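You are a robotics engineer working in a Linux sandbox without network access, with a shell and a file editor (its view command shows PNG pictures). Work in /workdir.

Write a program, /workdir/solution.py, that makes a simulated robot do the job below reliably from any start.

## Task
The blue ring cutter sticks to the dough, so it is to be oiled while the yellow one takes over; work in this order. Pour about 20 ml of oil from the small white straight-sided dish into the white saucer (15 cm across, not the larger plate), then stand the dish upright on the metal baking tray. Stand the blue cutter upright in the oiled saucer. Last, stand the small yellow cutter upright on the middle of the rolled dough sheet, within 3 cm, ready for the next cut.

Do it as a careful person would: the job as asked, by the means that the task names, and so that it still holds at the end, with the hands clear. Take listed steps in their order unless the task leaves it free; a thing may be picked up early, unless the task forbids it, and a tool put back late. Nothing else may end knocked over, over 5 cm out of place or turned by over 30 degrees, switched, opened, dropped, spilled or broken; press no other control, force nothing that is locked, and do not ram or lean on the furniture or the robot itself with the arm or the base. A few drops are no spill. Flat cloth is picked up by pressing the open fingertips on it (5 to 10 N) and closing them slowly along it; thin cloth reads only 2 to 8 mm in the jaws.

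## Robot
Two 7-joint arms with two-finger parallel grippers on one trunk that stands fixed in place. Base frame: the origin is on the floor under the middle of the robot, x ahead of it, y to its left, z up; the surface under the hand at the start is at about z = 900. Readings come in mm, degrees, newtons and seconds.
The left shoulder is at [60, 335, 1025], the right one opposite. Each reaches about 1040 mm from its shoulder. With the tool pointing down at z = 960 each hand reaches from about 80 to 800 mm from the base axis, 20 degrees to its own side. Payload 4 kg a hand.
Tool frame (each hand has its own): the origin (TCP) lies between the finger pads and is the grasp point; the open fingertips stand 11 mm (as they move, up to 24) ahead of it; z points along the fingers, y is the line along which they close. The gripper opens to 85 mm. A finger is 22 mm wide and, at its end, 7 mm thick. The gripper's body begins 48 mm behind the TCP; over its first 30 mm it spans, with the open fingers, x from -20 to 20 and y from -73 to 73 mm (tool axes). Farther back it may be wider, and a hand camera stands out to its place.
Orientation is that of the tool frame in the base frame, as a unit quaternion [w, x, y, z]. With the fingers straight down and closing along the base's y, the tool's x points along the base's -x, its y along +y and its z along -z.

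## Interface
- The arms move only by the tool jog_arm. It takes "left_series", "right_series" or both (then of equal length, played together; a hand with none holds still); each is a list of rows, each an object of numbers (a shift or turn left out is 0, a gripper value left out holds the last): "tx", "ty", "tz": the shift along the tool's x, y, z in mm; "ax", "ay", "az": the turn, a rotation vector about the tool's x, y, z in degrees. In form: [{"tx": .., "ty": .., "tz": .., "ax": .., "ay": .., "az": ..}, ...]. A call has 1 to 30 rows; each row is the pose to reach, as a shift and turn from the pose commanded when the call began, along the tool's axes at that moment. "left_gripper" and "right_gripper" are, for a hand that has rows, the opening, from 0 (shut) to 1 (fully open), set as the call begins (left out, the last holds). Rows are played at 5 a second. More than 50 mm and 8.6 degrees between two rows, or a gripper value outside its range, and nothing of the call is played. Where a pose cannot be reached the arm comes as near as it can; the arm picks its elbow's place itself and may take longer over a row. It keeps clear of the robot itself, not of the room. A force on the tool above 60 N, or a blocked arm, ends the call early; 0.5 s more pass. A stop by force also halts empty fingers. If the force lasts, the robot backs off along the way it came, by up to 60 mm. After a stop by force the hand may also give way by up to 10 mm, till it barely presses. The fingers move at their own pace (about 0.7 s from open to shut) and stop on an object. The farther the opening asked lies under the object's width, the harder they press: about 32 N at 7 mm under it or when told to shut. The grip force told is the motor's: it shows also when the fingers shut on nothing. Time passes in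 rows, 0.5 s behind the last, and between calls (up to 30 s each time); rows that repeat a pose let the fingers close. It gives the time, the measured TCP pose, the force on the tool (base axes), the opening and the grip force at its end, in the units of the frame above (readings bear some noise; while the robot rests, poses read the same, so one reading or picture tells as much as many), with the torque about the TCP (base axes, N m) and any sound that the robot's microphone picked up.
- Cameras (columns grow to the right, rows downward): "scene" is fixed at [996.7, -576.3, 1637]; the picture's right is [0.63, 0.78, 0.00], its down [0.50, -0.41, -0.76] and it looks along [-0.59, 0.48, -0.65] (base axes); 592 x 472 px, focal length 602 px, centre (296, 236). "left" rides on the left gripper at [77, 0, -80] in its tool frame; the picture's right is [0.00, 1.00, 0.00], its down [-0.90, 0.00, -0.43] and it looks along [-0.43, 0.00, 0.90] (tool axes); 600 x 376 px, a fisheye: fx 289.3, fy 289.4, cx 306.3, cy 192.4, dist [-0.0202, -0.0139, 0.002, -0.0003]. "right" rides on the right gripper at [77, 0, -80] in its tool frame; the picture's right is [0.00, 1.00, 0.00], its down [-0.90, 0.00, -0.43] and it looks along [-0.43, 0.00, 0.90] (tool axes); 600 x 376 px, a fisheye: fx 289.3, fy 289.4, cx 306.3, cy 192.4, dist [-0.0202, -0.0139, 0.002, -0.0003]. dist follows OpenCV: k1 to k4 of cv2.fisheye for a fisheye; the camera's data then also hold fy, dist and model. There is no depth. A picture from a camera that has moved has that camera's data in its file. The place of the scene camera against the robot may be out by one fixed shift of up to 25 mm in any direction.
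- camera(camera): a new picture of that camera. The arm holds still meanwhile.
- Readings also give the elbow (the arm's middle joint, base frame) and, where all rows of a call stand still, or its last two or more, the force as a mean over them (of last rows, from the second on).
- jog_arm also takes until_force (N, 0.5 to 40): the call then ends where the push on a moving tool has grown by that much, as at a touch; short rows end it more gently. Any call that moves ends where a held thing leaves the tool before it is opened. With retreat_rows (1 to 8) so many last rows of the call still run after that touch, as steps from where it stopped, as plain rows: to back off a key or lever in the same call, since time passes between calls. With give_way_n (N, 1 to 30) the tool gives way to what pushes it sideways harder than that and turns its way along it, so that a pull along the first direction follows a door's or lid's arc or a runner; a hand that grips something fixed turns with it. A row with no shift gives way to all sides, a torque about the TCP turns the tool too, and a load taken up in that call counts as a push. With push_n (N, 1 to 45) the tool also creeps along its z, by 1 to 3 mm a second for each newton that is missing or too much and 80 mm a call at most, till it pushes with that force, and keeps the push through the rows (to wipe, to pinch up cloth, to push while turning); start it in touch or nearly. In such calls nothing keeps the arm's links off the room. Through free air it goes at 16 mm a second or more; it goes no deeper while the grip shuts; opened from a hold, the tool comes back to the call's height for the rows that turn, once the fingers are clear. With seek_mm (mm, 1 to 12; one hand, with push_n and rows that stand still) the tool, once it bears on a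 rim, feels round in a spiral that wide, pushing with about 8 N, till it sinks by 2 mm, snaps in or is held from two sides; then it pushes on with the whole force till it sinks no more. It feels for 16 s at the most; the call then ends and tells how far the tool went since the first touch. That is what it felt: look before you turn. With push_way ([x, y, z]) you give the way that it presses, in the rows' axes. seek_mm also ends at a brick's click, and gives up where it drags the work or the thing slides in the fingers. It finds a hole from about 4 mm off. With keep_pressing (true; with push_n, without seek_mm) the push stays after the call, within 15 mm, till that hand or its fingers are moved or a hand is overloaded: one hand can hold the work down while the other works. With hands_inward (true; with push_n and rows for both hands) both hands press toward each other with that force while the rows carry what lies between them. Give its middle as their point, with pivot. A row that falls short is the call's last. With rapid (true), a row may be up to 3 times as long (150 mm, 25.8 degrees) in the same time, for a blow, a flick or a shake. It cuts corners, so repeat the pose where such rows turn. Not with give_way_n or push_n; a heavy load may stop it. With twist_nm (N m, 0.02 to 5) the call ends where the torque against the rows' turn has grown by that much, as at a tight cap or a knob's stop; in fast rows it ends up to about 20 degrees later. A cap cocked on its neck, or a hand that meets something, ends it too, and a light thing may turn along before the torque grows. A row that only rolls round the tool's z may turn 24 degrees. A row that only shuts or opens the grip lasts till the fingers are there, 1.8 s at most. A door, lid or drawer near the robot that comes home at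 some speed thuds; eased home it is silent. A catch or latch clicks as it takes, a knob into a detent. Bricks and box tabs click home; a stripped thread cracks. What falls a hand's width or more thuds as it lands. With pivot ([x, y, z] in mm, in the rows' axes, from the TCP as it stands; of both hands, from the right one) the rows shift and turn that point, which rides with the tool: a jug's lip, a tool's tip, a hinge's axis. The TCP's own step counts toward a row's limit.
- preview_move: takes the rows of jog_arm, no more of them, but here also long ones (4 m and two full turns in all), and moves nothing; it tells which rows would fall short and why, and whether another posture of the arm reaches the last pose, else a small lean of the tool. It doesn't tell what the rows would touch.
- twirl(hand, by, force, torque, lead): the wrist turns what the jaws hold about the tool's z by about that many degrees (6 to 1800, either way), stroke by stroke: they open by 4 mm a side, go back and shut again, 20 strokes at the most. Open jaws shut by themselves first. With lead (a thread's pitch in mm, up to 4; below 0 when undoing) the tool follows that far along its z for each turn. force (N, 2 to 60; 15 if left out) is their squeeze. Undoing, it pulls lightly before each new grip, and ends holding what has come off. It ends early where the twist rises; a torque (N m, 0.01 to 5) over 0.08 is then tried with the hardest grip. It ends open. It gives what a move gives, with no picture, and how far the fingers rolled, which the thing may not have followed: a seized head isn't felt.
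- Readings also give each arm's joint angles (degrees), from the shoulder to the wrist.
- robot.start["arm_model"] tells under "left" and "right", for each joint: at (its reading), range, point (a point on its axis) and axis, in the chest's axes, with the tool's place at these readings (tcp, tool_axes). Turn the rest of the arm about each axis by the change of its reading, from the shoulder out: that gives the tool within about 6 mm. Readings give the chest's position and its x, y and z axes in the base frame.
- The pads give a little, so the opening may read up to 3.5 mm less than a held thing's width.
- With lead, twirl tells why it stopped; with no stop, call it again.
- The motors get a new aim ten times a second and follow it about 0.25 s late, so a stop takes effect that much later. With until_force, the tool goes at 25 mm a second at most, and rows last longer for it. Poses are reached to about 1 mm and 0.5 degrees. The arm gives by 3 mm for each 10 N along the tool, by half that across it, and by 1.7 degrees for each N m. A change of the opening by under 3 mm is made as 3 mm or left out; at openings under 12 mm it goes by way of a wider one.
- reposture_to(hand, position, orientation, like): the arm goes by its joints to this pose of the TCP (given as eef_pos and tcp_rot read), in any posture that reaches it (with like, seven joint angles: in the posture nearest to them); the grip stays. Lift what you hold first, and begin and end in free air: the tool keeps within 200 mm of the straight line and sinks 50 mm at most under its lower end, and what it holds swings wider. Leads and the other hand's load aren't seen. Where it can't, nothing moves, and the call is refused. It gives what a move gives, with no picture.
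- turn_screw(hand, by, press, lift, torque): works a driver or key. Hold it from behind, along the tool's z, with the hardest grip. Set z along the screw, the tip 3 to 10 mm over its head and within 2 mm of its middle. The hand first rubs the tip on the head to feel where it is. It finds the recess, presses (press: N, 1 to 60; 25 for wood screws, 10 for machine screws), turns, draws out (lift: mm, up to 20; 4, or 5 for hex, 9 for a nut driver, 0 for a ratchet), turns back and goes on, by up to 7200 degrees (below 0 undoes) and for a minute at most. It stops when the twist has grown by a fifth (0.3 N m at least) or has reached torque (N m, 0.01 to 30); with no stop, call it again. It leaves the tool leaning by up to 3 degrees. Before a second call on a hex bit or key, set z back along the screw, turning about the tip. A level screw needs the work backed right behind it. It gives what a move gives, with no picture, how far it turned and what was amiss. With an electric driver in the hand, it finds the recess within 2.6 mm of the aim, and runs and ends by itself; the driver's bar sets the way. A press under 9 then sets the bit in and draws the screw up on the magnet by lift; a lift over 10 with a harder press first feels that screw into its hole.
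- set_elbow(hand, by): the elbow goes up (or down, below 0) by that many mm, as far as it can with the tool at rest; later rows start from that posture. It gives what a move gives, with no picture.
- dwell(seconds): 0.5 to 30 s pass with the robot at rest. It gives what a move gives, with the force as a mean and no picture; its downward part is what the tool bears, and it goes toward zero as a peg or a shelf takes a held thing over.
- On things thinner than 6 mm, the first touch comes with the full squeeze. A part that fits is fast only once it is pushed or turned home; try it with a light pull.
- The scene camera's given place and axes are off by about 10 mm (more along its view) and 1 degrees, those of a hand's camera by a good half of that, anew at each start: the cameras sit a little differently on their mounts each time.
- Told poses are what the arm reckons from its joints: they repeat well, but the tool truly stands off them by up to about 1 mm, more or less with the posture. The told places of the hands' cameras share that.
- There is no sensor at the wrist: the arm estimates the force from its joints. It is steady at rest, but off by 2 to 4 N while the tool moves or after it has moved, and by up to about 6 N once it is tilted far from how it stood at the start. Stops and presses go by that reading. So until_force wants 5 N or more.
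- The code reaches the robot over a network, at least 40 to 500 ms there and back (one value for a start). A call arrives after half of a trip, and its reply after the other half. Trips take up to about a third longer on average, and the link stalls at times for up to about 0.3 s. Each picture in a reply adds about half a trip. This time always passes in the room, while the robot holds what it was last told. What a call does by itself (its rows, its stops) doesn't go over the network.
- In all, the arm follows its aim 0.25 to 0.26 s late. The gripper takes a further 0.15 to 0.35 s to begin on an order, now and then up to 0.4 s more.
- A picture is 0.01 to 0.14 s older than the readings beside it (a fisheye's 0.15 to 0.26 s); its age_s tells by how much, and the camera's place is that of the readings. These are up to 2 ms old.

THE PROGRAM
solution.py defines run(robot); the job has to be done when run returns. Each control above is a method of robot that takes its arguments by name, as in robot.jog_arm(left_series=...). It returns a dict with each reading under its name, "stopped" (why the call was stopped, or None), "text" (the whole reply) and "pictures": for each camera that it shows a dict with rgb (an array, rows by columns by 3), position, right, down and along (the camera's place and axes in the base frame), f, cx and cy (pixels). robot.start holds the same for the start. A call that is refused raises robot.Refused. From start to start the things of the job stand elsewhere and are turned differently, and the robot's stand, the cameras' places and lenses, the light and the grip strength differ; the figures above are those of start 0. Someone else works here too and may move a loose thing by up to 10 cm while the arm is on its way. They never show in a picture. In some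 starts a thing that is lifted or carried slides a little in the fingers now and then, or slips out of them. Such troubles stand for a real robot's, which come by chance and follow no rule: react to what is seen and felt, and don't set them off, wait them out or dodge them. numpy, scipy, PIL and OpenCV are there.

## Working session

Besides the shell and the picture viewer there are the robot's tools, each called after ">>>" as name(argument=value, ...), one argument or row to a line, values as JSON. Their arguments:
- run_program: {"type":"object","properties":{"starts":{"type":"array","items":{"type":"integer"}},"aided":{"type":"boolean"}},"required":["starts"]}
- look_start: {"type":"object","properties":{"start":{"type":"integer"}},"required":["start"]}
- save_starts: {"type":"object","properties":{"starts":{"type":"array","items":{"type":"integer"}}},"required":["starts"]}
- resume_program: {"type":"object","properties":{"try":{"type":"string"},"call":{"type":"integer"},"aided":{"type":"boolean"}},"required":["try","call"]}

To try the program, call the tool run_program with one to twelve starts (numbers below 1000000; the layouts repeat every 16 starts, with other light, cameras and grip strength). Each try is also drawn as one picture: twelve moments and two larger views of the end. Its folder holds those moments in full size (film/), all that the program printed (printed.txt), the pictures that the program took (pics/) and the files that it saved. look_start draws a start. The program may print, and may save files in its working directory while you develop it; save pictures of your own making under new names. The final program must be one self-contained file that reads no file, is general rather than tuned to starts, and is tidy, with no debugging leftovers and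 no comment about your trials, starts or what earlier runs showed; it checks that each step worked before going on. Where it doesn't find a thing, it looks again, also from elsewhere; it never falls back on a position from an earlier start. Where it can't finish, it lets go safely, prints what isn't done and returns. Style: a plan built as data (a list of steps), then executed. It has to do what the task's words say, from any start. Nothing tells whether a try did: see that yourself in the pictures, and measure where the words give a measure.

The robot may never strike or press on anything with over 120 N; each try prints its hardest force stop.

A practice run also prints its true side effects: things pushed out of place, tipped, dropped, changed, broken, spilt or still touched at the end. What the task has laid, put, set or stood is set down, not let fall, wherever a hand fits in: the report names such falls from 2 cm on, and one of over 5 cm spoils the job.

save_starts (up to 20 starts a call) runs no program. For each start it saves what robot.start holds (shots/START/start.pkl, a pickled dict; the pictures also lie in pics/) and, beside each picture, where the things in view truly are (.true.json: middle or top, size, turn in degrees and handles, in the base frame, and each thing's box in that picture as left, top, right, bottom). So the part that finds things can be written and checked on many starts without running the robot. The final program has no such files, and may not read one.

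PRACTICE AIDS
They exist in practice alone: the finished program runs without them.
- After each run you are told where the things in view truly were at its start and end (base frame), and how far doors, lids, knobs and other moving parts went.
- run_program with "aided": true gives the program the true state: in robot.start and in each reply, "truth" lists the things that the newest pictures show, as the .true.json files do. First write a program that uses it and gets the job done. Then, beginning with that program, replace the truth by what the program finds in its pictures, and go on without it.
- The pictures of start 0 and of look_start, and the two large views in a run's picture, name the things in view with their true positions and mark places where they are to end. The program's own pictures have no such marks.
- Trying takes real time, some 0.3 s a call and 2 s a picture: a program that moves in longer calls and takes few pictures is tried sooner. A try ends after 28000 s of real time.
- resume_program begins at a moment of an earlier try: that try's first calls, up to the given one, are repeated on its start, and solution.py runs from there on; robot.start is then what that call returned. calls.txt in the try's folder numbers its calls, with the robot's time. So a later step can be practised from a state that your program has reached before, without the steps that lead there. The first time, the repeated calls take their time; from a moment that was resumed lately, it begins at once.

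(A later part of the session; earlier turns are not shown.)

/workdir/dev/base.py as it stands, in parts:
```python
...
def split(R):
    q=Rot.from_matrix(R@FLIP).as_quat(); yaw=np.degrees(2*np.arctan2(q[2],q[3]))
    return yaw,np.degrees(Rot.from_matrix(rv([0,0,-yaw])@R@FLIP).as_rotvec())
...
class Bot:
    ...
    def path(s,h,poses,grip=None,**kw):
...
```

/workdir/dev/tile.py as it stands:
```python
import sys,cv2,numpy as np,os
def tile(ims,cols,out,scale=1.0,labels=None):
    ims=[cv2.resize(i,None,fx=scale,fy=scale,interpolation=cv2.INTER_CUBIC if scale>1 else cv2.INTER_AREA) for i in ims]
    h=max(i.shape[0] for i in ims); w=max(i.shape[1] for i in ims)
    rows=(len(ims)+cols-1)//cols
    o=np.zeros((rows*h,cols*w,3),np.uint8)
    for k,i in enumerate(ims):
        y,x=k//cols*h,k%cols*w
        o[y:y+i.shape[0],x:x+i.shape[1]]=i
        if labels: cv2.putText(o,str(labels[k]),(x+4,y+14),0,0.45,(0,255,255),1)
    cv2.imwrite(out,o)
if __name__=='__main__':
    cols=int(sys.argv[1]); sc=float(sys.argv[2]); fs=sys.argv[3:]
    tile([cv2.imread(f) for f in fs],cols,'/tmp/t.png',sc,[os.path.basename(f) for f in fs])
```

View /tmp/end054.png

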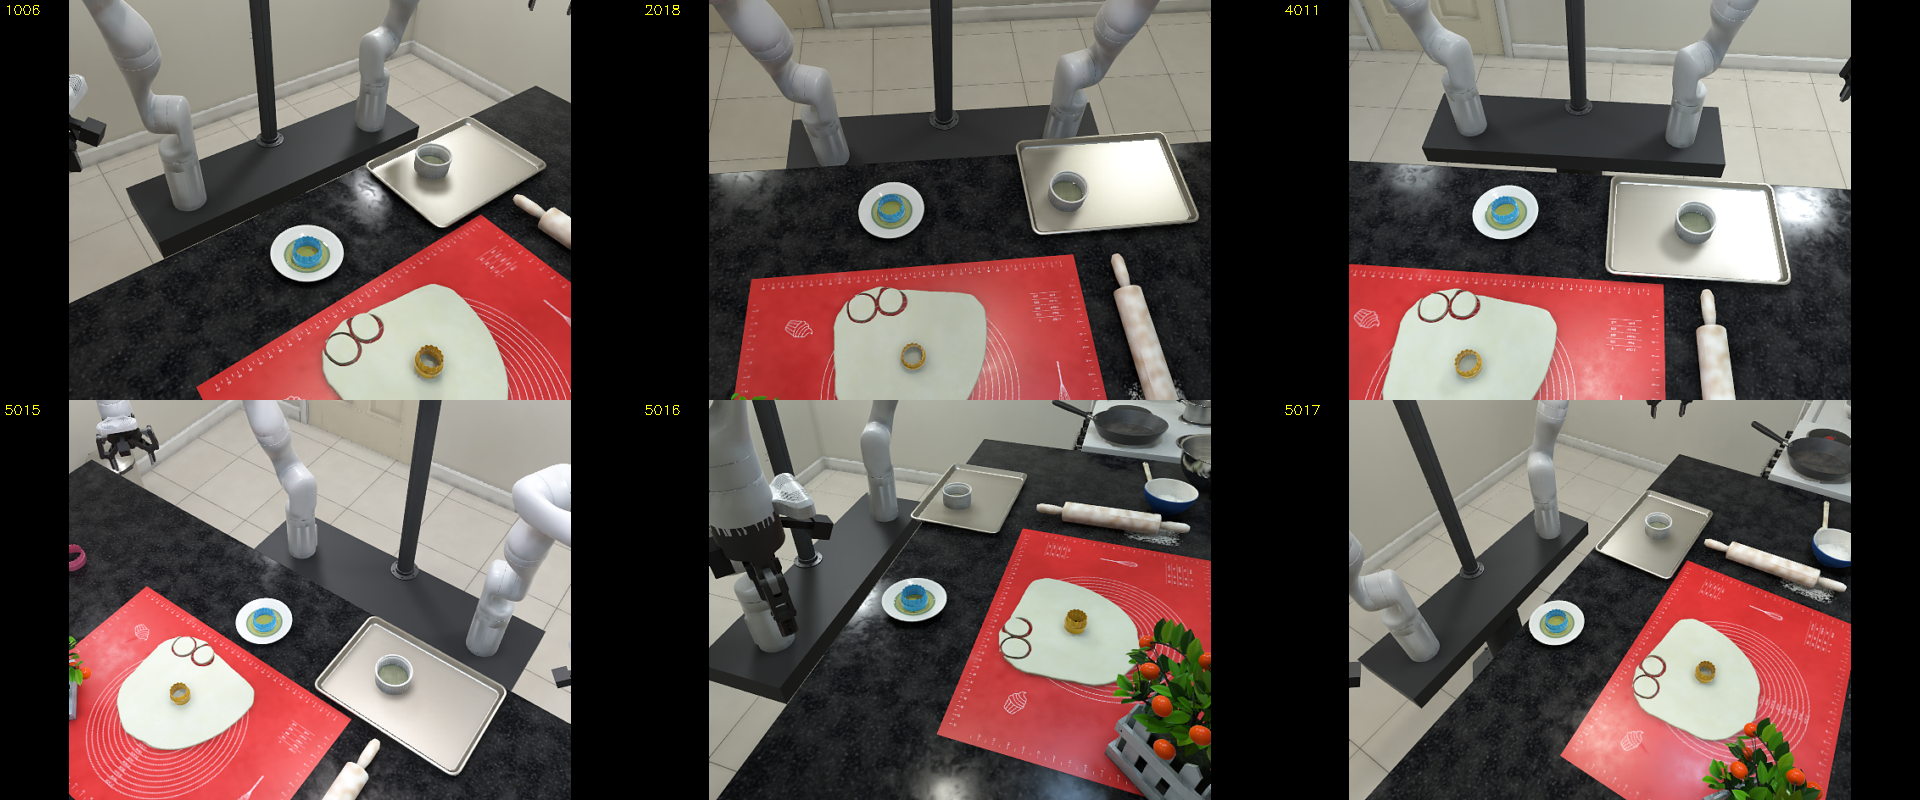

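>>> run_program(
  starts=[7010,7011,7012,7013,7014,7015,7016,7017,7018,7019,7020,7021],
)

```text
start 7010: the program ran to its end; ended at 283 s after 137 calls; force stops 0; side effects: none; picture: runs/055_start7010/film.png
truly, at the start (base frame, mm): oil dish middle [290.0, 58.0, 923.0], turned -171.0 degrees; saucer middle [360.0, -148.0, 910.0], turned 177.0 degrees; baking tray middle [316.0, 360.0, 909.0], turned -89.0 degrees; round dough cutter middle [602.0, -82.0, 925.0], turned -83.0 degrees; small dough cutter middle [308.0, -438.0, 917.0], turned -128.0 degrees; dough sheet middle [689.0, -116.0, 904.0]; dough round middle [574.0, -154.0, 906.0]; dough scrap middle [552.0, -195.0, 904.0]; dough round middle [584.0, -214.0, 905.0]
truly, at the end (base frame, mm): oil dish middle [350.0, 265.0, 927.0], turned -128.0 degrees; saucer middle [360.0, -148.0, 910.0], turned 177.0 degrees; baking tray middle [316.0, 360.0, 909.0], turned -89.0 degrees; round dough cutter middle [359.0, -146.0, 923.0], turned -77.0 degrees; small dough cutter middle [694.0, -111.0, 925.0], turned 154.0 degrees; dough sheet middle [689.0, -116.0, 904.0]; large dough cutter middle [560.0, -700.0, 917.0], turned -40.0 degrees
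the saucer holds 20.5 ml of oil
the oil dish stands 98 mm from the baking tray's middle, tilted by 0 degrees
the blue cutter stands 2 mm from the saucer's middle, tilted by 1 degrees
the yellow cutter stands 1 mm from the dough sheet's middle, tilted by 0 degrees

start 7011: the program ran to its end; ended at 314 s after 131 calls; force stops 0; side effects: none; picture: runs/055_start7011/film.png
truly, at the start (base frame, mm): oil dish middle [589.0, -107.0, 923.0], turned 160.0 degrees; saucer middle [434.0, -464.0, 910.0], turned 126.0 degrees; baking tray middle [505.0, 170.0, 909.0], turned -90.0 degrees; round dough cutter middle [752.0, -232.0, 925.0], turned -83.0 degrees; small dough cutter middle [585.0, -491.0, 917.0], turned 105.0 degrees; dough sheet middle [839.0, -266.0, 904.0]
truly, at the end (base frame, mm): oil dish middle [505.0, 167.0, 927.0], turned -123.0 degrees; saucer middle [434.0, -464.0, 910.0], turned 126.0 degrees; baking tray middle [505.0, 170.0, 909.0], turned -90.0 degrees; round dough cutter middle [433.0, -466.0, 923.0], turned -71.0 degrees; small dough cutter middle [842.0, -262.0, 925.0], turned 88.0 degrees; dough sheet middle [839.0, -266.0, 904.0]
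truly, parts that move: top left chest drawer slides from 0 (shut) to 475 (open) mm: 0 at the start, 0 to 0 on the way, 0 at the end; right table cupboard door turns from 0 (shut) to 108 (open) degrees: 0 at the start, 0 to 0 on the way, 0 at the end
the saucer holds 19.8 ml of oil
the oil dish stands 4 mm from the baking tray's middle, tilted by 0 degrees
the blue cutter stands 2 mm from the saucer's middle, tilted by 2 degrees
the yellow cutter stands 2 mm from the dough sheet's middle, tilted by 1 degrees

start 7012: the program ran to its end; ended at 283 s after 138 calls; force stops 0; side effects: none; picture: runs/055_start7012/film.png
truly, at the start (base frame, mm): oil dish middle [473.0, 51.0, 923.0], turned -97.0 degrees; saucer middle [365.0, -129.0, 910.0], turned -13.0 degrees; baking tray middle [376.0, 351.0, 909.0], turned 97.0 degrees; round dough cutter middle [652.0, -82.0, 925.0], turned -83.0 degrees; small dough cutter middle [473.0, -395.0, 917.0], turned 26.0 degrees; dough sheet middle [739.0, -116.0, 904.0]; dough scrap middle [602.0, -195.0, 904.0]; dough round middle [624.0, -154.0, 906.0]; dough round middle [634.0, -214.0, 905.0]; rolling pin middle [780.0, 340.0, 928.0], turned 2.0 degrees
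truly, at the end (base frame, mm): oil dish middle [349.0, 254.0, 927.0], turned -33.0 degrees; saucer middle [365.0, -129.0, 910.0], turned -13.0 degrees; baking tray middle [376.0, 351.0, 909.0], turned 97.0 degrees; round dough cutter middle [364.0, -126.0, 923.0], turned -146.0 degrees; small dough cutter middle [742.0, -110.0, 925.0], turned -7.0 degrees; dough sheet middle [739.0, -116.0, 904.0]; large dough cutter middle [610.0, -700.0, 917.0], turned -40.0 degrees
the saucer holds 20.3 ml of oil
the oil dish stands 98 mm from the baking tray's middle, tilted by 1 degrees
the blue cutter stands 3 mm from the saucer's middle, tilted by 1 degrees
the yellow cutter stands 2 mm from the dough sheet's middle, tilted by 1 degrees

start 7013: the program ran to its end; ended at 270 s after 139 calls; force stops 0; side effects: none; picture: runs/055_start7013/film.png
truly, at the start (base frame, mm): oil dish middle [420.0, 0.0, 923.0], turned -90.0 degrees; saucer middle [421.0, -134.0, 910.0], turned 90.0 degrees; baking tray middle [405.0, 270.0, 909.0], turned -90.0 degrees; round dough cutter middle [652.0, -132.0, 925.0], turned -83.0 degrees; small dough cutter middle [457.0, -393.0, 917.0], turned -97.0 degrees; dough sheet middle [739.0, -166.0, 904.0]; dough scrap middle [602.0, -245.0, 904.0]; dough round middle [624.0, -204.0, 906.0]; dough round middle [634.0, -264.0, 905.0]
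truly, at the end (base frame, mm): oil dish middle [369.0, 222.0, 927.0], turned -60.0 degrees; saucer middle [421.0, -134.0, 910.0], turned 90.0 degrees; baking tray middle [405.0, 270.0, 909.0], turned -90.0 degrees; round dough cutter middle [421.0, -132.0, 923.0], turned -71.0 degrees; small dough cutter middle [743.0, -161.0, 925.0], turned -146.0 degrees; dough sheet middle [739.0, -166.0, 904.0]; large dough cutter middle [610.0, -750.0, 917.0], turned -40.0 degrees; top left chest drawer middle [498.0, 525.0, 780.0], slid to 0.0 (shut 0.0, open 475.0)
truly, parts that move: top left chest drawer slides from 0 (shut) to 475 (open) mm: 0 at the start, 0 to 0 on the way, 0 at the end; left table cupboard door turns from 0 (shut) to 108 (open) degrees: 0 at the start, 0 to 0 on the way, 0 at the end; right table cupboard door turns from 0 (shut) to 108 (open) degrees: 0 at the start, 0 to 0 on the way, 0 at the end
the saucer holds 19.7 ml of oil
the oil dish stands 55 mm from the baking tray's middle, tilted by 2 degrees
the blue cutter stands 1 mm from the saucer's middle, tilted by 2 degrees
the yellow cutter stands 2 mm from the dough sheet's middle, tilted by 0 degrees

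start 7014: the program ran to its end; ended at 298 s after 138 calls; force stops 0; side effects: none; picture: runs/055_start7014/film.png
truly, at the start (base frame, mm): oil dish middle [518.0, 61.0, 923.0], turned -83.0 degrees; saucer middle [481.0, -93.0, 910.0], turned -89.0 degrees; baking tray middle [455.0, 320.0, 909.0], turned -90.0 degrees; round dough cutter middle [702.0, -82.0, 925.0], turned -83.0 degrees; small dough cutter middle [331.0, -379.0, 917.0], turned 13.0 degrees; dough sheet middle [789.0, -116.0, 904.0]; dough scrap middle [652.0, -195.0, 904.0]; dough round middle [674.0, -154.0, 906.0]; dough round middle [684.0, -214.0, 905.0]
truly, at the end (base frame, mm): oil dish middle [421.0, 230.0, 927.0], turned -25.0 degrees; saucer middle [481.0, -93.0, 910.0], turned -89.0 degrees; baking tray middle [455.0, 320.0, 909.0], turned -90.0 degrees; round dough cutter middle [481.0, -91.0, 923.0], turned -74.0 degrees; small dough cutter middle [792.0, -112.0, 925.0], turned -80.0 degrees; dough sheet middle [789.0, -116.0, 904.0]; large dough cutter middle [660.0, -700.0, 917.0], turned -40.0 degrees; top left chest drawer middle [548.0, 575.0, 780.0], slid to 0.0 (shut 0.0, open 475.0)
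truly, parts that move: top left chest drawer slides from 0 (shut) to 475 (open) mm: 0 at the start, 0 to 0 on the way, 0 at the end; left table cupboard door turns from 0 (shut) to 108 (open) degrees: 0 at the start, 0 to 0 on the way, 0 at the end; right table cupboard door turns from 0 (shut) to 108 (open) degrees: 0 at the start, 0 to 0 on the way, 0 at the end
the saucer holds 19.3 ml of oil
the oil dish stands 97 mm from the baking tray's middle, tilted by 1 degrees
the blue cutter stands 1 mm from the saucer's middle, tilted by 1 degrees
the yellow cutter stands 2 mm from the dough sheet's middle, tilted by 1 degrees

start 7015: the program ran to its end; ended at 273 s after 136 calls; force stops 0; side effects: none; picture: runs/055_start7015/film.png
truly, at the start (base frame, mm): oil dish middle [459.0, 12.0, 923.0], turned 89.0 degrees; saucer middle [457.0, -142.0, 910.0], turned 91.0 degrees; baking tray middle [405.0, 270.0, 909.0], turned -90.0 degrees; round dough cutter middle [652.0, -132.0, 925.0], turned -83.0 degrees; small dough cutter middle [473.0, -291.0, 917.0], turned -109.0 degrees; dough sheet middle [739.0, -166.0, 904.0]; dough scrap middle [602.0, -245.0, 904.0]; dough round middle [624.0, -204.0, 906.0]; dough round middle [634.0, -264.0, 905.0]
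truly, at the end (base frame, mm): oil dish middle [371.0, 220.0, 927.0], turned 118.0 degrees; saucer middle [457.0, -142.0, 910.0], turned 91.0 degrees; baking tray middle [405.0, 270.0, 909.0], turned -90.0 degrees; round dough cutter middle [458.0, -141.0, 923.0], turned -77.0 degrees; small dough cutter middle [741.0, -159.0, 925.0], turned -40.0 degrees; dough sheet middle [739.0, -166.0, 904.0]; large dough cutter middle [610.0, -750.0, 917.0], turned -40.0 degrees; top left chest drawer middle [498.0, 525.0, 780.0], slid to 0.0 (shut 0.0, open 475.0)
truly, parts that move: top left chest drawer slides from 0 (shut) to 475 (open) mm: 0 at the start, 0 to 0 on the way, 0 at the end
the saucer holds 19.1 ml of oil
the oil dish stands 59 mm from the baking tray's middle, tilted by 1 degrees
the blue cutter stands 1 mm from the saucer's middle, tilted by 1 degrees
the yellow cutter stands 4 mm from the dough sheet's middle, tilted by 1 degrees

start 7016: the program ran to its end; ended at 296 s after 129 calls; force stops 0; side effects: none; picture: runs/055_start7016/film.png
truly, at the start (base frame, mm): oil dish middle [480.0, -23.0, 923.0], turned 65.0 degrees; saucer middle [431.0, -249.0, 910.0], turned 134.0 degrees; baking tray middle [411.0, 271.0, 909.0], turned 89.0 degrees; round dough cutter middle [702.0, -182.0, 925.0], turned -83.0 degrees; small dough cutter middle [497.0, -608.0, 917.0], turned -56.0 degrees; dough sheet middle [789.0, -216.0, 904.0]; dough scrap middle [652.0, -295.0, 904.0]; dough round middle [684.0, -314.0, 905.0]; dough round middle [674.0, -254.0, 906.0]
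truly, at the end (base frame, mm): oil dish middle [378.0, 225.0, 927.0], turned 105.0 degrees; saucer middle [431.0, -249.0, 910.0], turned 134.0 degrees; baking tray middle [411.0, 271.0, 909.0], turned 89.0 degrees; round dough cutter middle [433.0, -249.0, 923.0], turned -25.0 degrees; small dough cutter middle [792.0, -213.0, 925.0], turned -34.0 degrees; dough sheet middle [789.0, -216.0, 904.0]; large dough cutter middle [660.0, -800.0, 917.0], turned -40.0 degrees
truly, parts that move: left table cupboard door turns from 0 (shut) to 108 (open) degrees: 0 at the start, 0 to 0 on the way, 0 at the end
the saucer holds 20.2 ml of oil
the oil dish stands 55 mm from the baking tray's middle, tilted by 2 degrees
the blue cutter stands 2 mm from the saucer's middle, tilted by 1 degrees
the yellow cutter stands 3 mm from the dough sheet's middle, tilted by 1 degrees

start 7017: the program ran to its end; ended at 325 s after 150 calls; force stops 0; side effects: none; picture: runs/055_start7017/film.png
truly, at the start (base frame, mm): oil dish middle [582.0, 86.0, 923.0], turned -9.0 degrees; saucer middle [443.0, -124.0, 910.0], turned -85.0 degrees; baking tray middle [505.0, 370.0, 909.0], turned -90.0 degrees; round dough cutter middle [752.0, -32.0, 925.0], turned -83.0 degrees; small dough cutter middle [602.0, -417.0, 917.0], turned -87.0 degrees; dough sheet middle [839.0, -66.0, 904.0]; dough scrap middle [702.0, -145.0, 904.0]; dough round middle [734.0, -164.0, 905.0]; dough round middle [724.0, -104.0, 906.0]
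truly, at the end (base frame, mm): oil dish middle [506.0, 372.0, 927.0], turned 21.0 degrees; saucer middle [443.0, -124.0, 910.0], turned -85.0 degrees; baking tray middle [505.0, 370.0, 909.0], turned -90.0 degrees; round dough cutter middle [441.0, -123.0, 923.0], turned -66.0 degrees; small dough cutter middle [841.0, -61.0, 925.0], turned -79.0 degrees; dough sheet middle [839.0, -66.0, 904.0]; large dough cutter middle [710.0, -650.0, 917.0], turned -40.0 degrees
truly, parts that move: top left chest drawer slides from 0 (shut) to 475 (open) mm: 0 at the start, 0 to 0 on the way, 0 at the end; second left chest drawer slides from 0 (shut) to 475 (open) mm: 0 at the start, 0 to 0 on the way, 0 at the end
the saucer holds 19.4 ml of oil
the oil dish stands 1 mm from the baking tray's middle, tilted by 1 degrees
the blue cutter stands 2 mm from the saucer's middle, tilted by 1 degrees
the yellow cutter stands 3 mm from the dough sheet's middle, tilted by 2 degrees

start 7018: the program ran to its end; ended at 335 s after 134 calls; force stops 0; side effects: none; picture: runs/055_start7018/film.png
truly, at the start (base frame, mm): oil dish middle [337.0, 34.0, 923.0], turned -5.0 degrees; saucer middle [330.0, -272.0, 910.0], turned 176.0 degrees; baking tray middle [405.0, 320.0, 909.0], turned -90.0 degrees; round dough cutter middle [652.0, -82.0, 925.0], turned -83.0 degrees; small dough cutter middle [465.0, -286.0, 917.0], turned 134.0 degrees; dough sheet middle [739.0, -116.0, 904.0]; dough round middle [624.0, -154.0, 906.0]
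truly, at the end (base frame, mm): oil dish middle [371.0, 274.0, 927.0], turned 75.0 degrees; saucer middle [330.0, -272.0, 910.0], turned 176.0 degrees; baking tray middle [405.0, 320.0, 909.0], turned -90.0 degrees; round dough cutter middle [331.0, -273.0, 923.0], turned 36.0 degrees; small dough cutter middle [743.0, -111.0, 925.0], turned -154.0 degrees; dough sheet middle [739.0, -116.0, 904.0]; large dough cutter middle [610.0, -700.0, 917.0], turned -40.0 degrees; top left chest drawer middle [498.0, 575.0, 780.0], slid to 0.0 (shut 0.0, open 475.0)
truly, parts that move: top left chest drawer slides from 0 (shut) to 475 (open) mm: 0 at the start, 0 to 0 on the way, 0 at the end; left table cupboard door turns from 0 (shut) to 108 (open) degrees: 0 at the start, 0 to 0 on the way, 0 at the end; right table cupboard door turns from 0 (shut) to 108 (open) degrees: 0 at the start, 0 to 0 on the way, 0 at the end
the saucer holds 19.8 ml of oil
the oil dish stands 57 mm from the baking tray's middle, tilted by 1 degrees
the blue cutter stands 2 mm from the saucer's middle, tilted by 1 degrees
the yellow cutter stands 2 mm from the dough sheet's middle, tilted by 1 degrees

start 7019: the program ran to its end; ended at 318 s after 151 calls; force stops 0; side effects: none; picture: runs/055_start7019/film.png
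truly, at the start (base frame, mm): oil dish middle [550.0, 27.0, 923.0], turned -95.0 degrees; saucer middle [500.0, -110.0, 910.0], turned -90.0 degrees; baking tray middle [505.0, 320.0, 909.0], turned -90.0 degrees; round dough cutter middle [752.0, -82.0, 925.0], turned -83.0 degrees; small dough cutter middle [442.0, -233.0, 917.0], turned 150.0 degrees; dough sheet middle [839.0, -116.0, 904.0]
truly, at the end (base frame, mm): oil dish middle [508.0, 320.0, 927.0], turned -56.0 degrees; saucer middle [500.0, -110.0, 910.0], turned -90.0 degrees; baking tray middle [505.0, 320.0, 909.0], turned -90.0 degrees; round dough cutter middle [500.0, -109.0, 923.0], turned -67.0 degrees; small dough cutter middle [847.0, -114.0, 925.0], turned 70.0 degrees; dough sheet middle [839.0, -116.0, 904.0]; large dough cutter middle [710.0, -700.0, 917.0], turned -40.0 degrees
truly, parts that move: top left chest drawer slides from 0 (shut) to 475 (open) mm: 0 at the start, 0 to 0 on the way, 0 at the end; second left chest drawer slides from 0 (shut) to 475 (open) mm: 0 at the start, 0 to 0 on the way, 0 at the end
the saucer holds 20.8 ml of oil
the oil dish stands 1 mm from the baking tray's middle, tilted by 0 degrees
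the blue cutter stands 2 mm from the saucer's middle, tilted by 1 degrees
the yellow cutter stands 4 mm from the dough sheet's middle, tilted by 1 degrees

start 7020: the program ran to its end; ended at 393 s after 176 calls; force stops 0; side effects: none; picture: runs/055_start7020/film.png
truly, at the start (base frame, mm): oil dish middle [540.0, 56.0, 923.0], turned 165.0 degrees; saucer middle [434.0, -100.0, 910.0], turned -98.0 degrees; baking tray middle [505.0, 320.0, 909.0], turned -90.0 degrees; round dough cutter middle [752.0, -82.0, 925.0], turned -83.0 degrees; small dough cutter middle [613.0, -125.0, 917.0], turned 86.0 degrees; dough sheet middle [839.0, -116.0, 904.0]
truly, at the end (base frame, mm): oil dish middle [469.0, 226.0, 927.0], turned -99.0 degrees; saucer middle [434.0, -100.0, 910.0], turned -98.0 degrees; baking tray middle [505.0, 320.0, 909.0], turned -90.0 degrees; round dough cutter middle [434.0, -99.0, 923.0], turned -112.0 degrees; small dough cutter middle [842.0, -114.0, 925.0], turned 121.0 degrees; dough sheet middle [839.0, -116.0, 904.0]; large dough cutter middle [710.0, -700.0, 917.0], turned -40.0 degrees
truly, parts that move: top left chest drawer slides from 0 (shut) to 475 (open) mm: 0 at the start, 0 to 0 on the way, 0 at the end
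the dish has slid too far in the fingers to be tilted
the saucer holds 20.2 ml of oil
the oil dish stands 98 mm from the baking tray's middle, tilted by 0 degrees
the blue cutter stands 1 mm from the saucer's middle, tilted by 1 degrees
the yellow cutter stands 1 mm from the dough sheet's middle, tilted by 1 degrees

start 7021: the program ran to its end; ended at 302 s after 149 calls; force stops 0; side effects: none; picture: runs/055_start7021/film.png
truly, at the start (base frame, mm): oil dish middle [406.0, -94.0, 923.0], turned -167.0 degrees; saucer middle [571.0, -238.0, 910.0], turned -88.0 degrees; baking tray middle [489.0, 266.0, 909.0], turned 93.0 degrees; round dough cutter middle [752.0, -182.0, 925.0], turned -83.0 degrees; small dough cutter middle [405.0, -277.0, 917.0], turned -103.0 degrees; dough sheet middle [839.0, -216.0, 904.0]; dough scrap middle [702.0, -295.0, 904.0]
truly, at the end (base frame, mm): oil dish middle [456.0, 216.0, 927.0], turned -93.0 degrees; saucer middle [571.0, -238.0, 910.0], turned -88.0 degrees; baking tray middle [489.0, 266.0, 909.0], turned 93.0 degrees; round dough cutter middle [571.0, -238.0, 923.0], turned -86.0 degrees; small dough cutter middle [842.0, -211.0, 925.0], turned -13.0 degrees; dough sheet middle [839.0, -216.0, 904.0]
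truly, parts that move: top left chest drawer slides from 0 (shut) to 475 (open) mm: 0 at the start, 0 to 0 on the way, 0 at the end; left table cupboard door turns from 0 (shut) to 108 (open) degrees: 0 at the start, 0 to 0 on the way, 0 at the end; right table cupboard door turns from 0 (shut) to 108 (open) degrees: 0 at the start, 0 to 0 on the way, 0 at the end
the saucer holds 20.8 ml of oil
the oil dish stands 58 mm from the baking tray's middle, tilted by 1 degrees
the blue cutter stands 1 mm from the saucer's middle, tilted by 0 degrees
the yellow cutter stands 1 mm from the dough sheet's middle, tilted by 2 degrees
```

```bash
cd /workdir; cmp final_053.py solution.py && echo same; for d in runs/055_start*; do echo "== $d"; cat $d/printed.txt; done; python3 - <<'E'
import sys,glob,cv2
sys.path.insert(0,'dev')
from tile import tile
ds=sorted(glob.glob('runs/055_start*'))
ims=[];lab=[]
for d in ds:
    f=sorted(glob.glob(d+'/film/*.png'))[-1]
    ims.append(cv2.imread(f)[:,60:580]); lab.append(d.split('_start')[1])
tile(ims,4,'/tmp/end055.png',1.0,lab)
E
```

```text
same
== runs/055_start7010
the saucer holds 20.5 ml of oil
the oil dish stands 98 mm from the baking tray's middle, tilted by 0 degrees
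the blue cutter stands 2 mm from the saucer's middle, tilted by 1 degrees
the yellow cutter stands 1 mm from the dough sheet's middle, tilted by 0 degrees
== runs/055_start7011
the saucer holds 19.8 ml of oil
the oil dish stands 4 mm from the baking tray's middle, tilted by 0 degrees
the blue cutter stands 2 mm from the saucer's middle, tilted by 2 degrees
the yellow cutter stands 2 mm from the dough sheet's middle, tilted by 1 degrees
== runs/055_start7012
the saucer holds 20.3 ml of oil
the oil dish stands 98 mm from the baking tray's middle, tilted by 1 degrees
the blue cutter stands 3 mm from the saucer's middle, tilted by 1 degrees
the yellow cutter stands 2 mm from the dough sheet's middle, tilted by 1 degrees
== runs/055_start7013
the saucer holds 19.7 ml of oil
the oil dish stands 55 mm from the baking tray's middle, tilted by 2 degrees
the blue cutter stands 1 mm from the saucer's middle, tilted by 2 degrees
the yellow cutter stands 2 mm from the dough sheet's middle, tilted by 0 degrees
== runs/055_start7014
the saucer holds 19.3 ml of oil
the oil dish stands 97 mm from the baking tray's middle, tilted by 1 degrees
the blue cutter stands 1 mm from the saucer's middle, tilted by 1 degrees
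the yellow cutter stands 2 mm from the dough sheet's middle, tilted by 1 degrees
== runs/055_start7015
the saucer holds 19.1 ml of oil
the oil dish stands 59 mm from the baking tray's middle, tilted by 1 degrees
the blue cutter stands 1 mm from the saucer's middle, tilted by 1 degrees
the yellow cutter stands 4 mm from the dough sheet's middle, tilted by 1 degrees
== runs/055_start7016
the saucer holds 20.2 ml of oil
the oil dish stands 55 mm from the baking tray's middle, tilted by 2 degrees
the blue cutter stands 2 mm from the saucer's middle, tilted by 1 degrees
the yellow cutter stands 3 mm from the dough sheet's middle, tilted by 1 degrees
== runs/055_start7017
the saucer holds 19.4 ml of oil
the oil dish stands 1 mm from the baking tray's middle, tilted by 1 degrees
the blue cutter stands 2 mm from the saucer's middle, tilted by 1 degrees
the yellow cutter stands 3 mm from the dough sheet's middle, tilted by 2 degrees
== runs/055_start7018
the saucer holds 19.8 ml of oil
the oil dish stands 57 mm from the baking tray's middle, tilted by 1 degrees
the blue cutter stands 2 mm from the saucer's middle, tilted by 1 degrees
the yellow cutter stands 2 mm from the dough sheet's middle, tilted by 1 degrees
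== runs/055_start7019
the saucer holds 20.8 ml of oil
the oil dish stands 1 mm from the baking tray's middle, tilted by 0 degrees
the blue cutter stands 2 mm from the saucer's middle, tilted by 1 degrees
the yellow cutter stands 4 mm from the dough sheet's middle, tilted by 1 degrees
== runs/055_start7020
the dish has slid too far in the fingers to be tilted
the saucer holds 20.2 ml of oil
the oil dish stands 98 mm from the baking tray's middle, tilted by 0 degrees
the blue cutter stands 1 mm from the saucer's middle, tilted by 1 degrees
the yellow cutter stands 1 mm from the dough sheet's middle, tilted by 1 degrees
== runs/055_start7021
the saucer holds 20.8 ml of oil
the oil dish stands 58 mm from the baking tray's middle, tilted by 1 degrees
the blue cutter stands 1 mm from the saucer's middle, tilted by 0 degrees
the yellow cutter stands 1 mm from the dough sheet's middle, tilted by 2 degrees
```

View /tmp/end055.png

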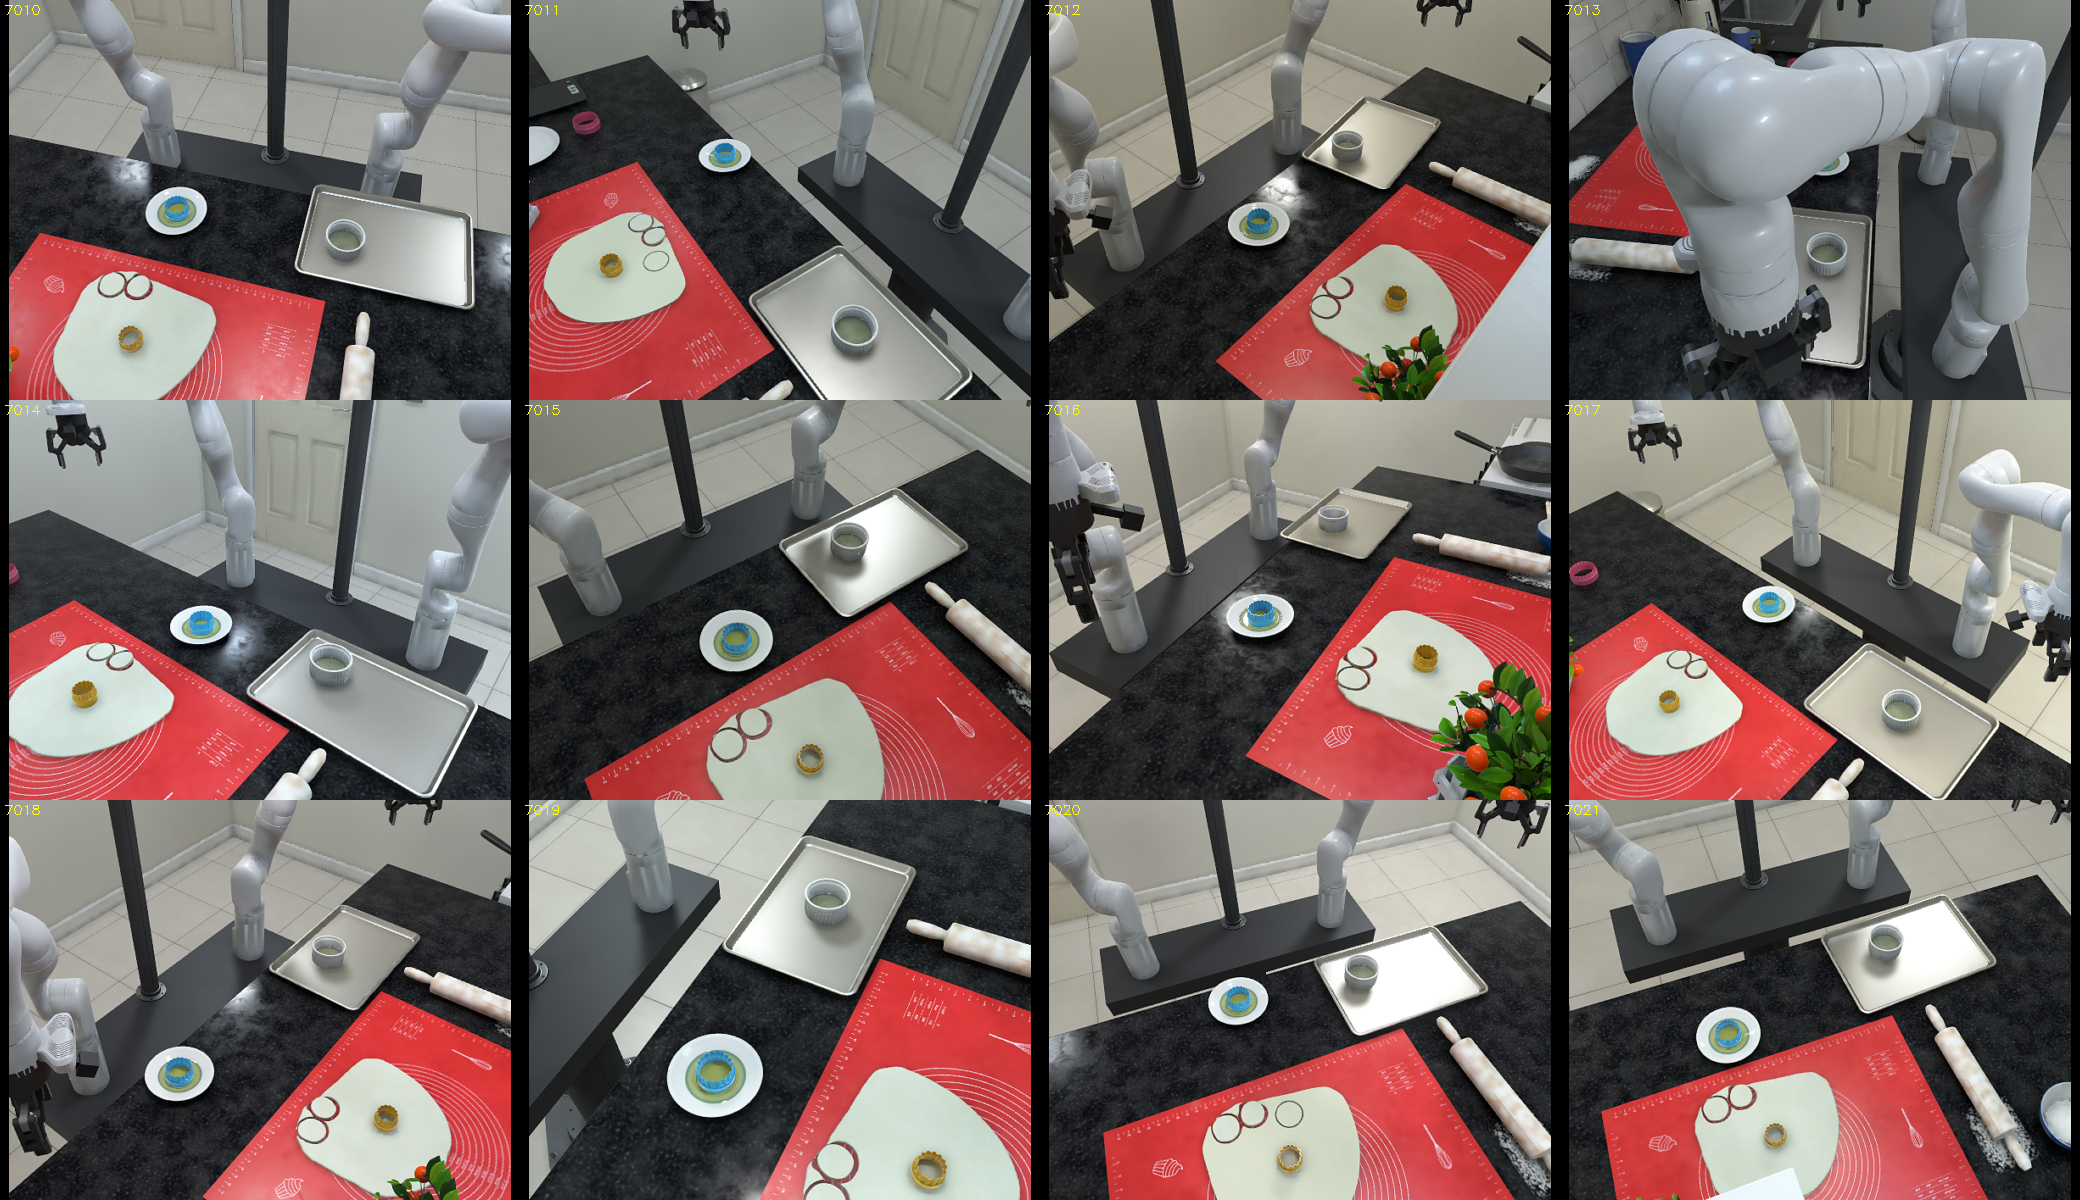

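```bash
cd /workdir; grep -n "def pinch_up" -A45 solution.py; grep -n "pinch_up" solution.py; for s in 7011 7020; do echo == $s; cut -c1-220 runs/055_start$s/calls.txt | sed -n 1,5p; ls runs/055_start$s/pics | grep png | tr '\n' ' '; echo; done; ls dev
```

```text
795:    def pinch_up(self, width):
796-        """Lift a thing a little in a light grip, so that the full squeeze cannot press it down."""
797-        self.set_fingers(width + 5)
798-        self.set_fingers(width)
799-        with contextlib.suppress(Trouble):
800-            self.move(self.hand.raised(3), GENTLE)
801-
802-    def rise(self):
803-        """Take the hand up from among the things; at full stretch, as nearly as it can."""
804-        if self.hand.p[2] < CLEAR - 10:
805-            with contextlib.suppress(OutOfReach):
806-                self.move(self.hand.at_height(CLEAR + 5), LOADED)
807-        if self.hand.p[2] < CLEAR - 25:
808-            raise Trouble(f"the {self.side} hand cannot get clear of the things")
809-
810-    def let_go(self):
811-        opening = HOLDS[self.load].opening
812-        self.load, self.grip = None, Pose()
813-        self.set_fingers(opening)
814-
815-    def travel(self, goal, opening=85):
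816-        """Take the empty hand to a pose over the things, rising first if it is among them."""
817-        self.rise()
818-        with contextlib.suppress(OutOfReach):
819-            self.move(goal, FREE, opening)
820-            swing = self.joints[0] - self.mirror * self.bearing(goal.place(self.HAND * UP))
821-            if abs(swing) < 80 and abs(self.joints[2]) < 80:
822-                return
823-        self.untwist(goal)
824-        self.move(goal, FREE, opening)
825-
826-    def untwist(self, goal):
827-        """Draw the hand in and up, then go by the joints to an elbow-up posture facing a pose."""
828-        def drawn_in(pose):
829-            spot = self.shoulder + turn(z=self.bearing(pose.p)) @ [430, 0, 0]
830-            return aimed([*spot[:2], CLEAR + 130], pose.yaw)
831-
832-        with contextlib.suppress(OutOfReach):
833-            self.move(drawn_in(self.hand), FREE)
834-        if self.hand.p[2] < CLEAR + 40:
835-            raise Trouble(f"the {self.side} arm has no room to change its posture")
836-        station = drawn_in(goal)
837-        x, y, z, w = Rotation.from_matrix(station.R @ FLIP).as_quat().tolist()
838-        self.read(self.robot.reposture_to(hand=self.side, position=station.p.tolist(),
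839-                                          orientation=[w, x, y, z],
840-                                          like=self.posture(station).tolist()))
795:    def pinch_up(self, width):
1280:            arm.pinch_up(hold.width)
== 7011
1 5.3 s jog_arm
2 11.0 s jog_arm
3 13.4 s jog_arm
4 20.4 s reposture_to
5 22.8 s jog_arm
000_left.png 000_right.png 000_scene.png 009_scene.png 012_right.png 015_right.png 017_right.png 020_right.png 023_right.png 027_scene.png 028_scene.png 031_right.png 034_right.png 038_right.png 040_right.png 043_right.png 045_right.png 050_right.png 054_right.png 057_right.png 061_right.png 064_right.png 066_right.png 074_right.png 076_right.png 082_right.png 084_right.png 086_right.png 089_right.png 092_right.png 096_right.png 097_scene.png 099_right.png 103_right.png 105_right.png 111_right.png 113_right.png 116_right.png 118_right.png 120_right.png 122_right.png 126_right.png 129_right.png 130_scene.png 132_right.png 134_right.png 138_right.png 140_right.png 142_right.png 144_right.png 147_right.png 149_right.png 151_right.png 153_right.png 157_right.png 160_right.png 162_scene.png 
== 7020
1 5.3 s jog_arm
2 11.0 s jog_arm
3 11.3 s camera
4 24.6 s jog_arm
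5 25.0 s camera
000_left.png 000_right.png 000_scene.png 005_scene.png 008_right.png 011_right.png 013_right.png 016_right.png 019_right.png 022_scene.png 023_scene.png 026_right.png 028_right.png 032_right.png 035_right.png 037_right.png 040_right.png 043_right.png 049_right.png 053_right.png 062_right.png 064_right.png 067_right.png 070_right.png 073_scene.png 075_right.png 078_right.png 081_right.png 084_right.png 086_right.png 088_right.png 092_right.png 096_right.png 099_right.png 103_right.png 106_right.png 107_right.png 114_right.png 117_right.png 118_right.png 125_right.png 127_right.png 131_right.png 133_right.png 136_right.png 138_right.png 141_right.png 145_right.png 146_scene.png 148_right.png 151_right.png 154_right.png 159_right.png 161_right.png 165_right.png 167_right.png 169_right.png 171_right.png 175_right.png 178_right.png 179_scene.png 181_right.png 183_right.png 186_right.png 189_right.png 191_right.png 193_right.png 195_right.png 197_right.png 199_right.png 202_right.png 205_right.png 208_right.png 210_scene.png 
D_007_start5.pkl
D_007_start7.pkl
F5.pkl
F_007_start5.pkl
F_007_start7.pkl
base.py
brief.sh
cam.py
cam_007_start5.pkl
cam_007_start7.pkl
cav.py
debug.py
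e1.py
e2.py
e3.py
e4.py
e5.py
e6.py
exp_cut.py
exp_cut2.py
exp_lay.py
exp_prev.py
exp_res.py
exp_spill.py
exp_wedge.py
exp_yellow.py
fit.py
inhand.py
lev.py
lib.py
plot.py
prof.py
replay.py
shapes.pkl
shapes.py
show.py
sub.py
t_choice.py
t_clear.py
t_cutter.py
t_dough.py
t_feas.py
t_find.py
t_held.py
t_held2.py
t_hide.py
t_leave.py
t_lying.py
t_mount.py
t_oil.py
t_plan.py
t_puddle.py
t_scene.py
t_slides.py
t_tray.py
t_tray2.py
t_tray3.py
t_tray4.py
t_tray5.py
t_tray6.py
t_tray7.py
t_views.py
tile.py
tilt.py
vols.py
```

View /workdir/runs/055_start7013/film.png

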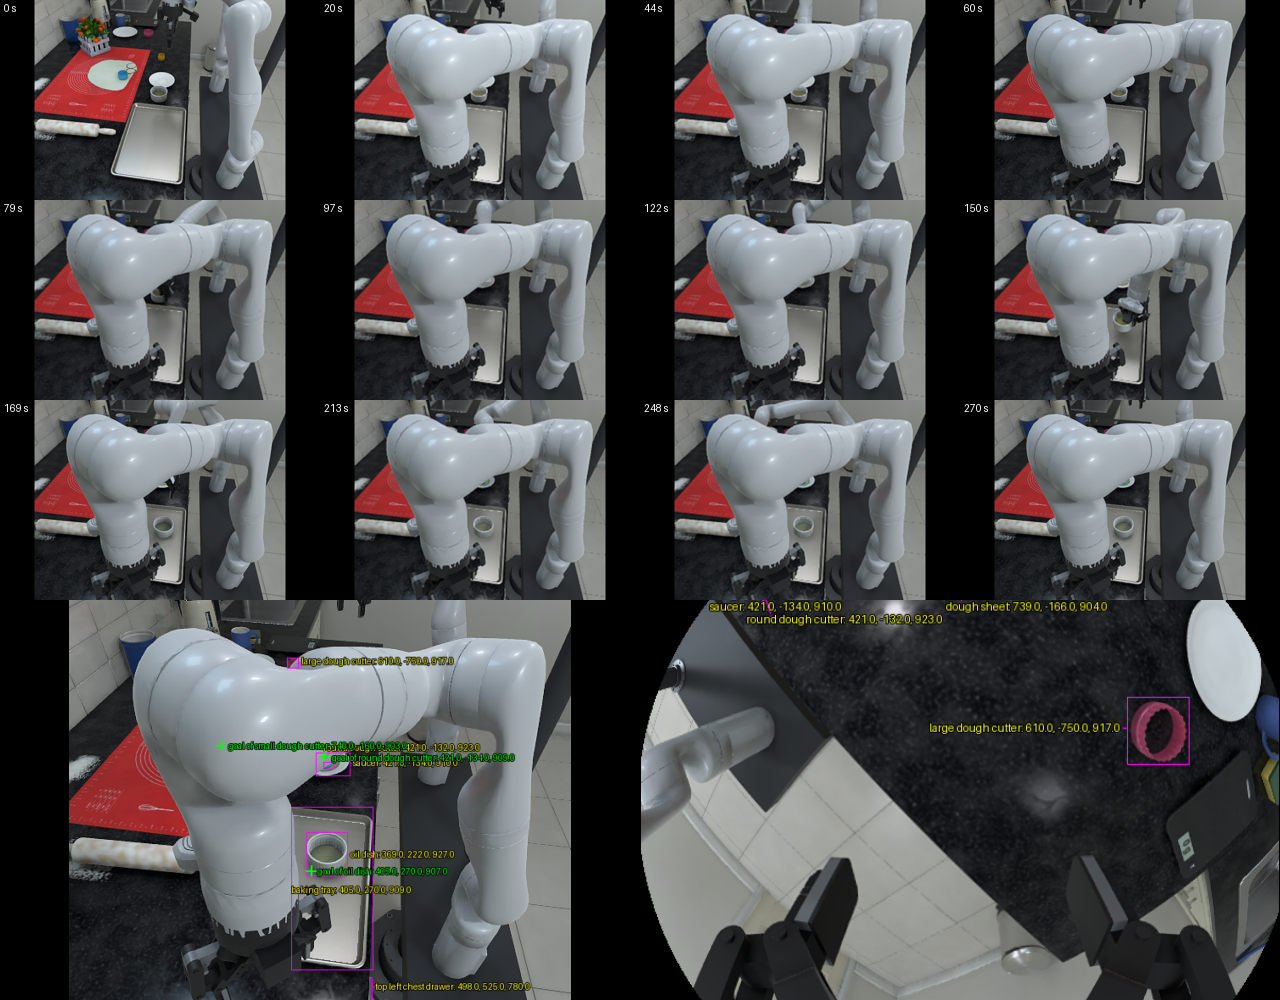

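```bash
cd /workdir; python3 - <<'E'
import sys,glob,cv2,os
sys.path.insert(0,'dev')
from tile import tile
fs=sorted(glob.glob('runs/055_start7013/pics/*.png'))[-4:]
fs+=['runs/055_start7011/pics/%s_right.png'%n for n in ('099','103','105','111','113','116')]
fs+=['runs/055_start7020/pics/%s_right.png'%n for n in ('148','151','154','159','161','165')]
tile([cv2.imread(f)[:400] for f in fs],4,'/tmp/t.png',0.85,[f.split('_start')[1].replace('/pics/',' ') for f in fs])
E
sed -n 1245,1300p solution.py; grep -n "HOLDS =" -B14 -A8 solution.py; grep -n "def set_fingers" -A14 solution.py
```

```text
        if base is not SAUCER:
            self.inspect(base, self.choose(thing, base, pour)[0])
        for _ in range(5):
            fallen = thing is not DISH and self.known(thing).tilt > UPRIGHT
            if fallen:
                self.inspect(thing)
            arm, grip, yaw = self.choose(thing, base, pour)
            planned = self.resting(thing).at_yaw(yaw)
            self.ready(arm)
            arm.travel((planned @ grip).at_height(CLEAR + 5), HOLDS[thing].opening)
            if not fallen and self.sight(arm.look(), thing) is None:
                self.search(thing)
                continue
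            pose = self.resting(thing).at_yaw(yaw)
            distance, angle = planned.gap_to(pose)
            if distance < 25 and angle < UPRIGHT:
                return arm, grip, pose
        raise Trouble(f"the {thing.name} cannot be seen clearly")

    def take(self, thing, base, pour=False):
        """Pick a thing up, unless it is in hand, and give the arm that holds it."""
        if self.holder(thing):
            return self.holder(thing)
        hold = HOLDS[thing]
        arm, grip, pose = self.approach(thing, base, pour)
        arm.move((pose @ grip).at_height(arm.hand.p[2]), LOADED)
        for height in (30, 0):
            if arm.move((pose @ grip).raised(height), GENTLE, guard=9):
                raise Trouble(f"the fingers met something on their way to the {thing.name}")
            if pose.tilt < FALLEN:
                moved = self.sight(arm.look(), thing, 20)
                if moved is None or moved > 6:
                    raise Trouble(f"the {thing.name} is not between the fingers")
        grip = pose.inverse() @ arm.hand
        if self.level_under(pose.p) == TABLE + DOUGH.top:
            arm.pinch_up(hold.width)
        arm.set_fingers(0)
        if abs(arm.opening - hold.width) > 5:
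            arm.set_fingers(hold.opening)
            raise Trouble(f"the fingers did not close on the {thing.name}")
        arm.load, arm.grip = thing, grip
        self.homes.setdefault(thing, pose.p)
        self.check_grip(arm)
        arm.move(aloft(thing, pose), GENTLE)
        self.check_grip(arm)
        if pose.tilt > FALLEN:
            raise Trouble(f"the {thing.name} has fallen over and is first stood up again")
        return arm

    def check_grip(self, arm):
        """Measure how the load sits in the fingers. Gives the picture."""
        view = arm.look()
        found = fit_held(view, arm.load, arm.hand, arm.grip)
        if found.support > 0.5:
            distance, angle = arm.pose.gap_to(found.pose)
            if distance > 2.5 or angle > 3 or arm.load is DISH:
889-    depth: float            # how far that point lies ahead of the TCP
890-    roll: float
891-    leans: tuple
892-    opening: float          # of the fingers as they come and go
893-    width: float            # what the fingers read when they hold it
894-    carry: float            # how high over the table its foot is carried
895-
896-    def grip(self, lean):
897-        return aimed(self.contact, 0, lean, self.roll) @ Pose(self.depth * UP)
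898-
899-
900-CUTTER_LEANS = -15, 0, 10, 20, 30, 40
901-RIGHTING_LEAN = 60                  # takes a fallen cutter so that it can be stood up
902-TURNING_LEANS = 100, 130, -90, -60  # these only serve to lay it another way
903:HOLDS = {
904-    DISH: Hold((0, 42, 43.5), 0, -3.7, (0, 15, 30), opening=27, width=6.5, carry=45),
905-    BLUE: Hold((0, 0, 17), 12, 0, CUTTER_LEANS, opening=83, width=59, carry=30),
906-    YELLOW: Hold((0, 0, 17), 13, 0, CUTTER_LEANS, opening=70, width=45, carry=30),
907-}
908-
909-STEEPEST = 82.0             # the dish is never tilted farther
910-LOOKOUTS = (430, -80), (670, -100), (450, -430), (430, 270)     # together they show the worktop
911-
792:    def set_fingers(self, opening):
793-        self.follow([self.pose] * 5, opening)
794-
795-    def pinch_up(self, width):
796-        """Lift a thing a little in a light grip, so that the full squeeze cannot press it down."""
797-        self.set_fingers(width + 5)
798-        self.set_fingers(width)
799-        with contextlib.suppress(Trouble):
800-            self.move(self.hand.raised(3), GENTLE)
801-
802-    def rise(self):
803-        """Take the hand up from among the things; at full stretch, as nearly as it can."""
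804-        if self.hand.p[2] < CLEAR - 10:
805-            with contextlib.suppress(OutOfReach):
806-                self.move(self.hand.at_height(CLEAR + 5), LOADED)
```

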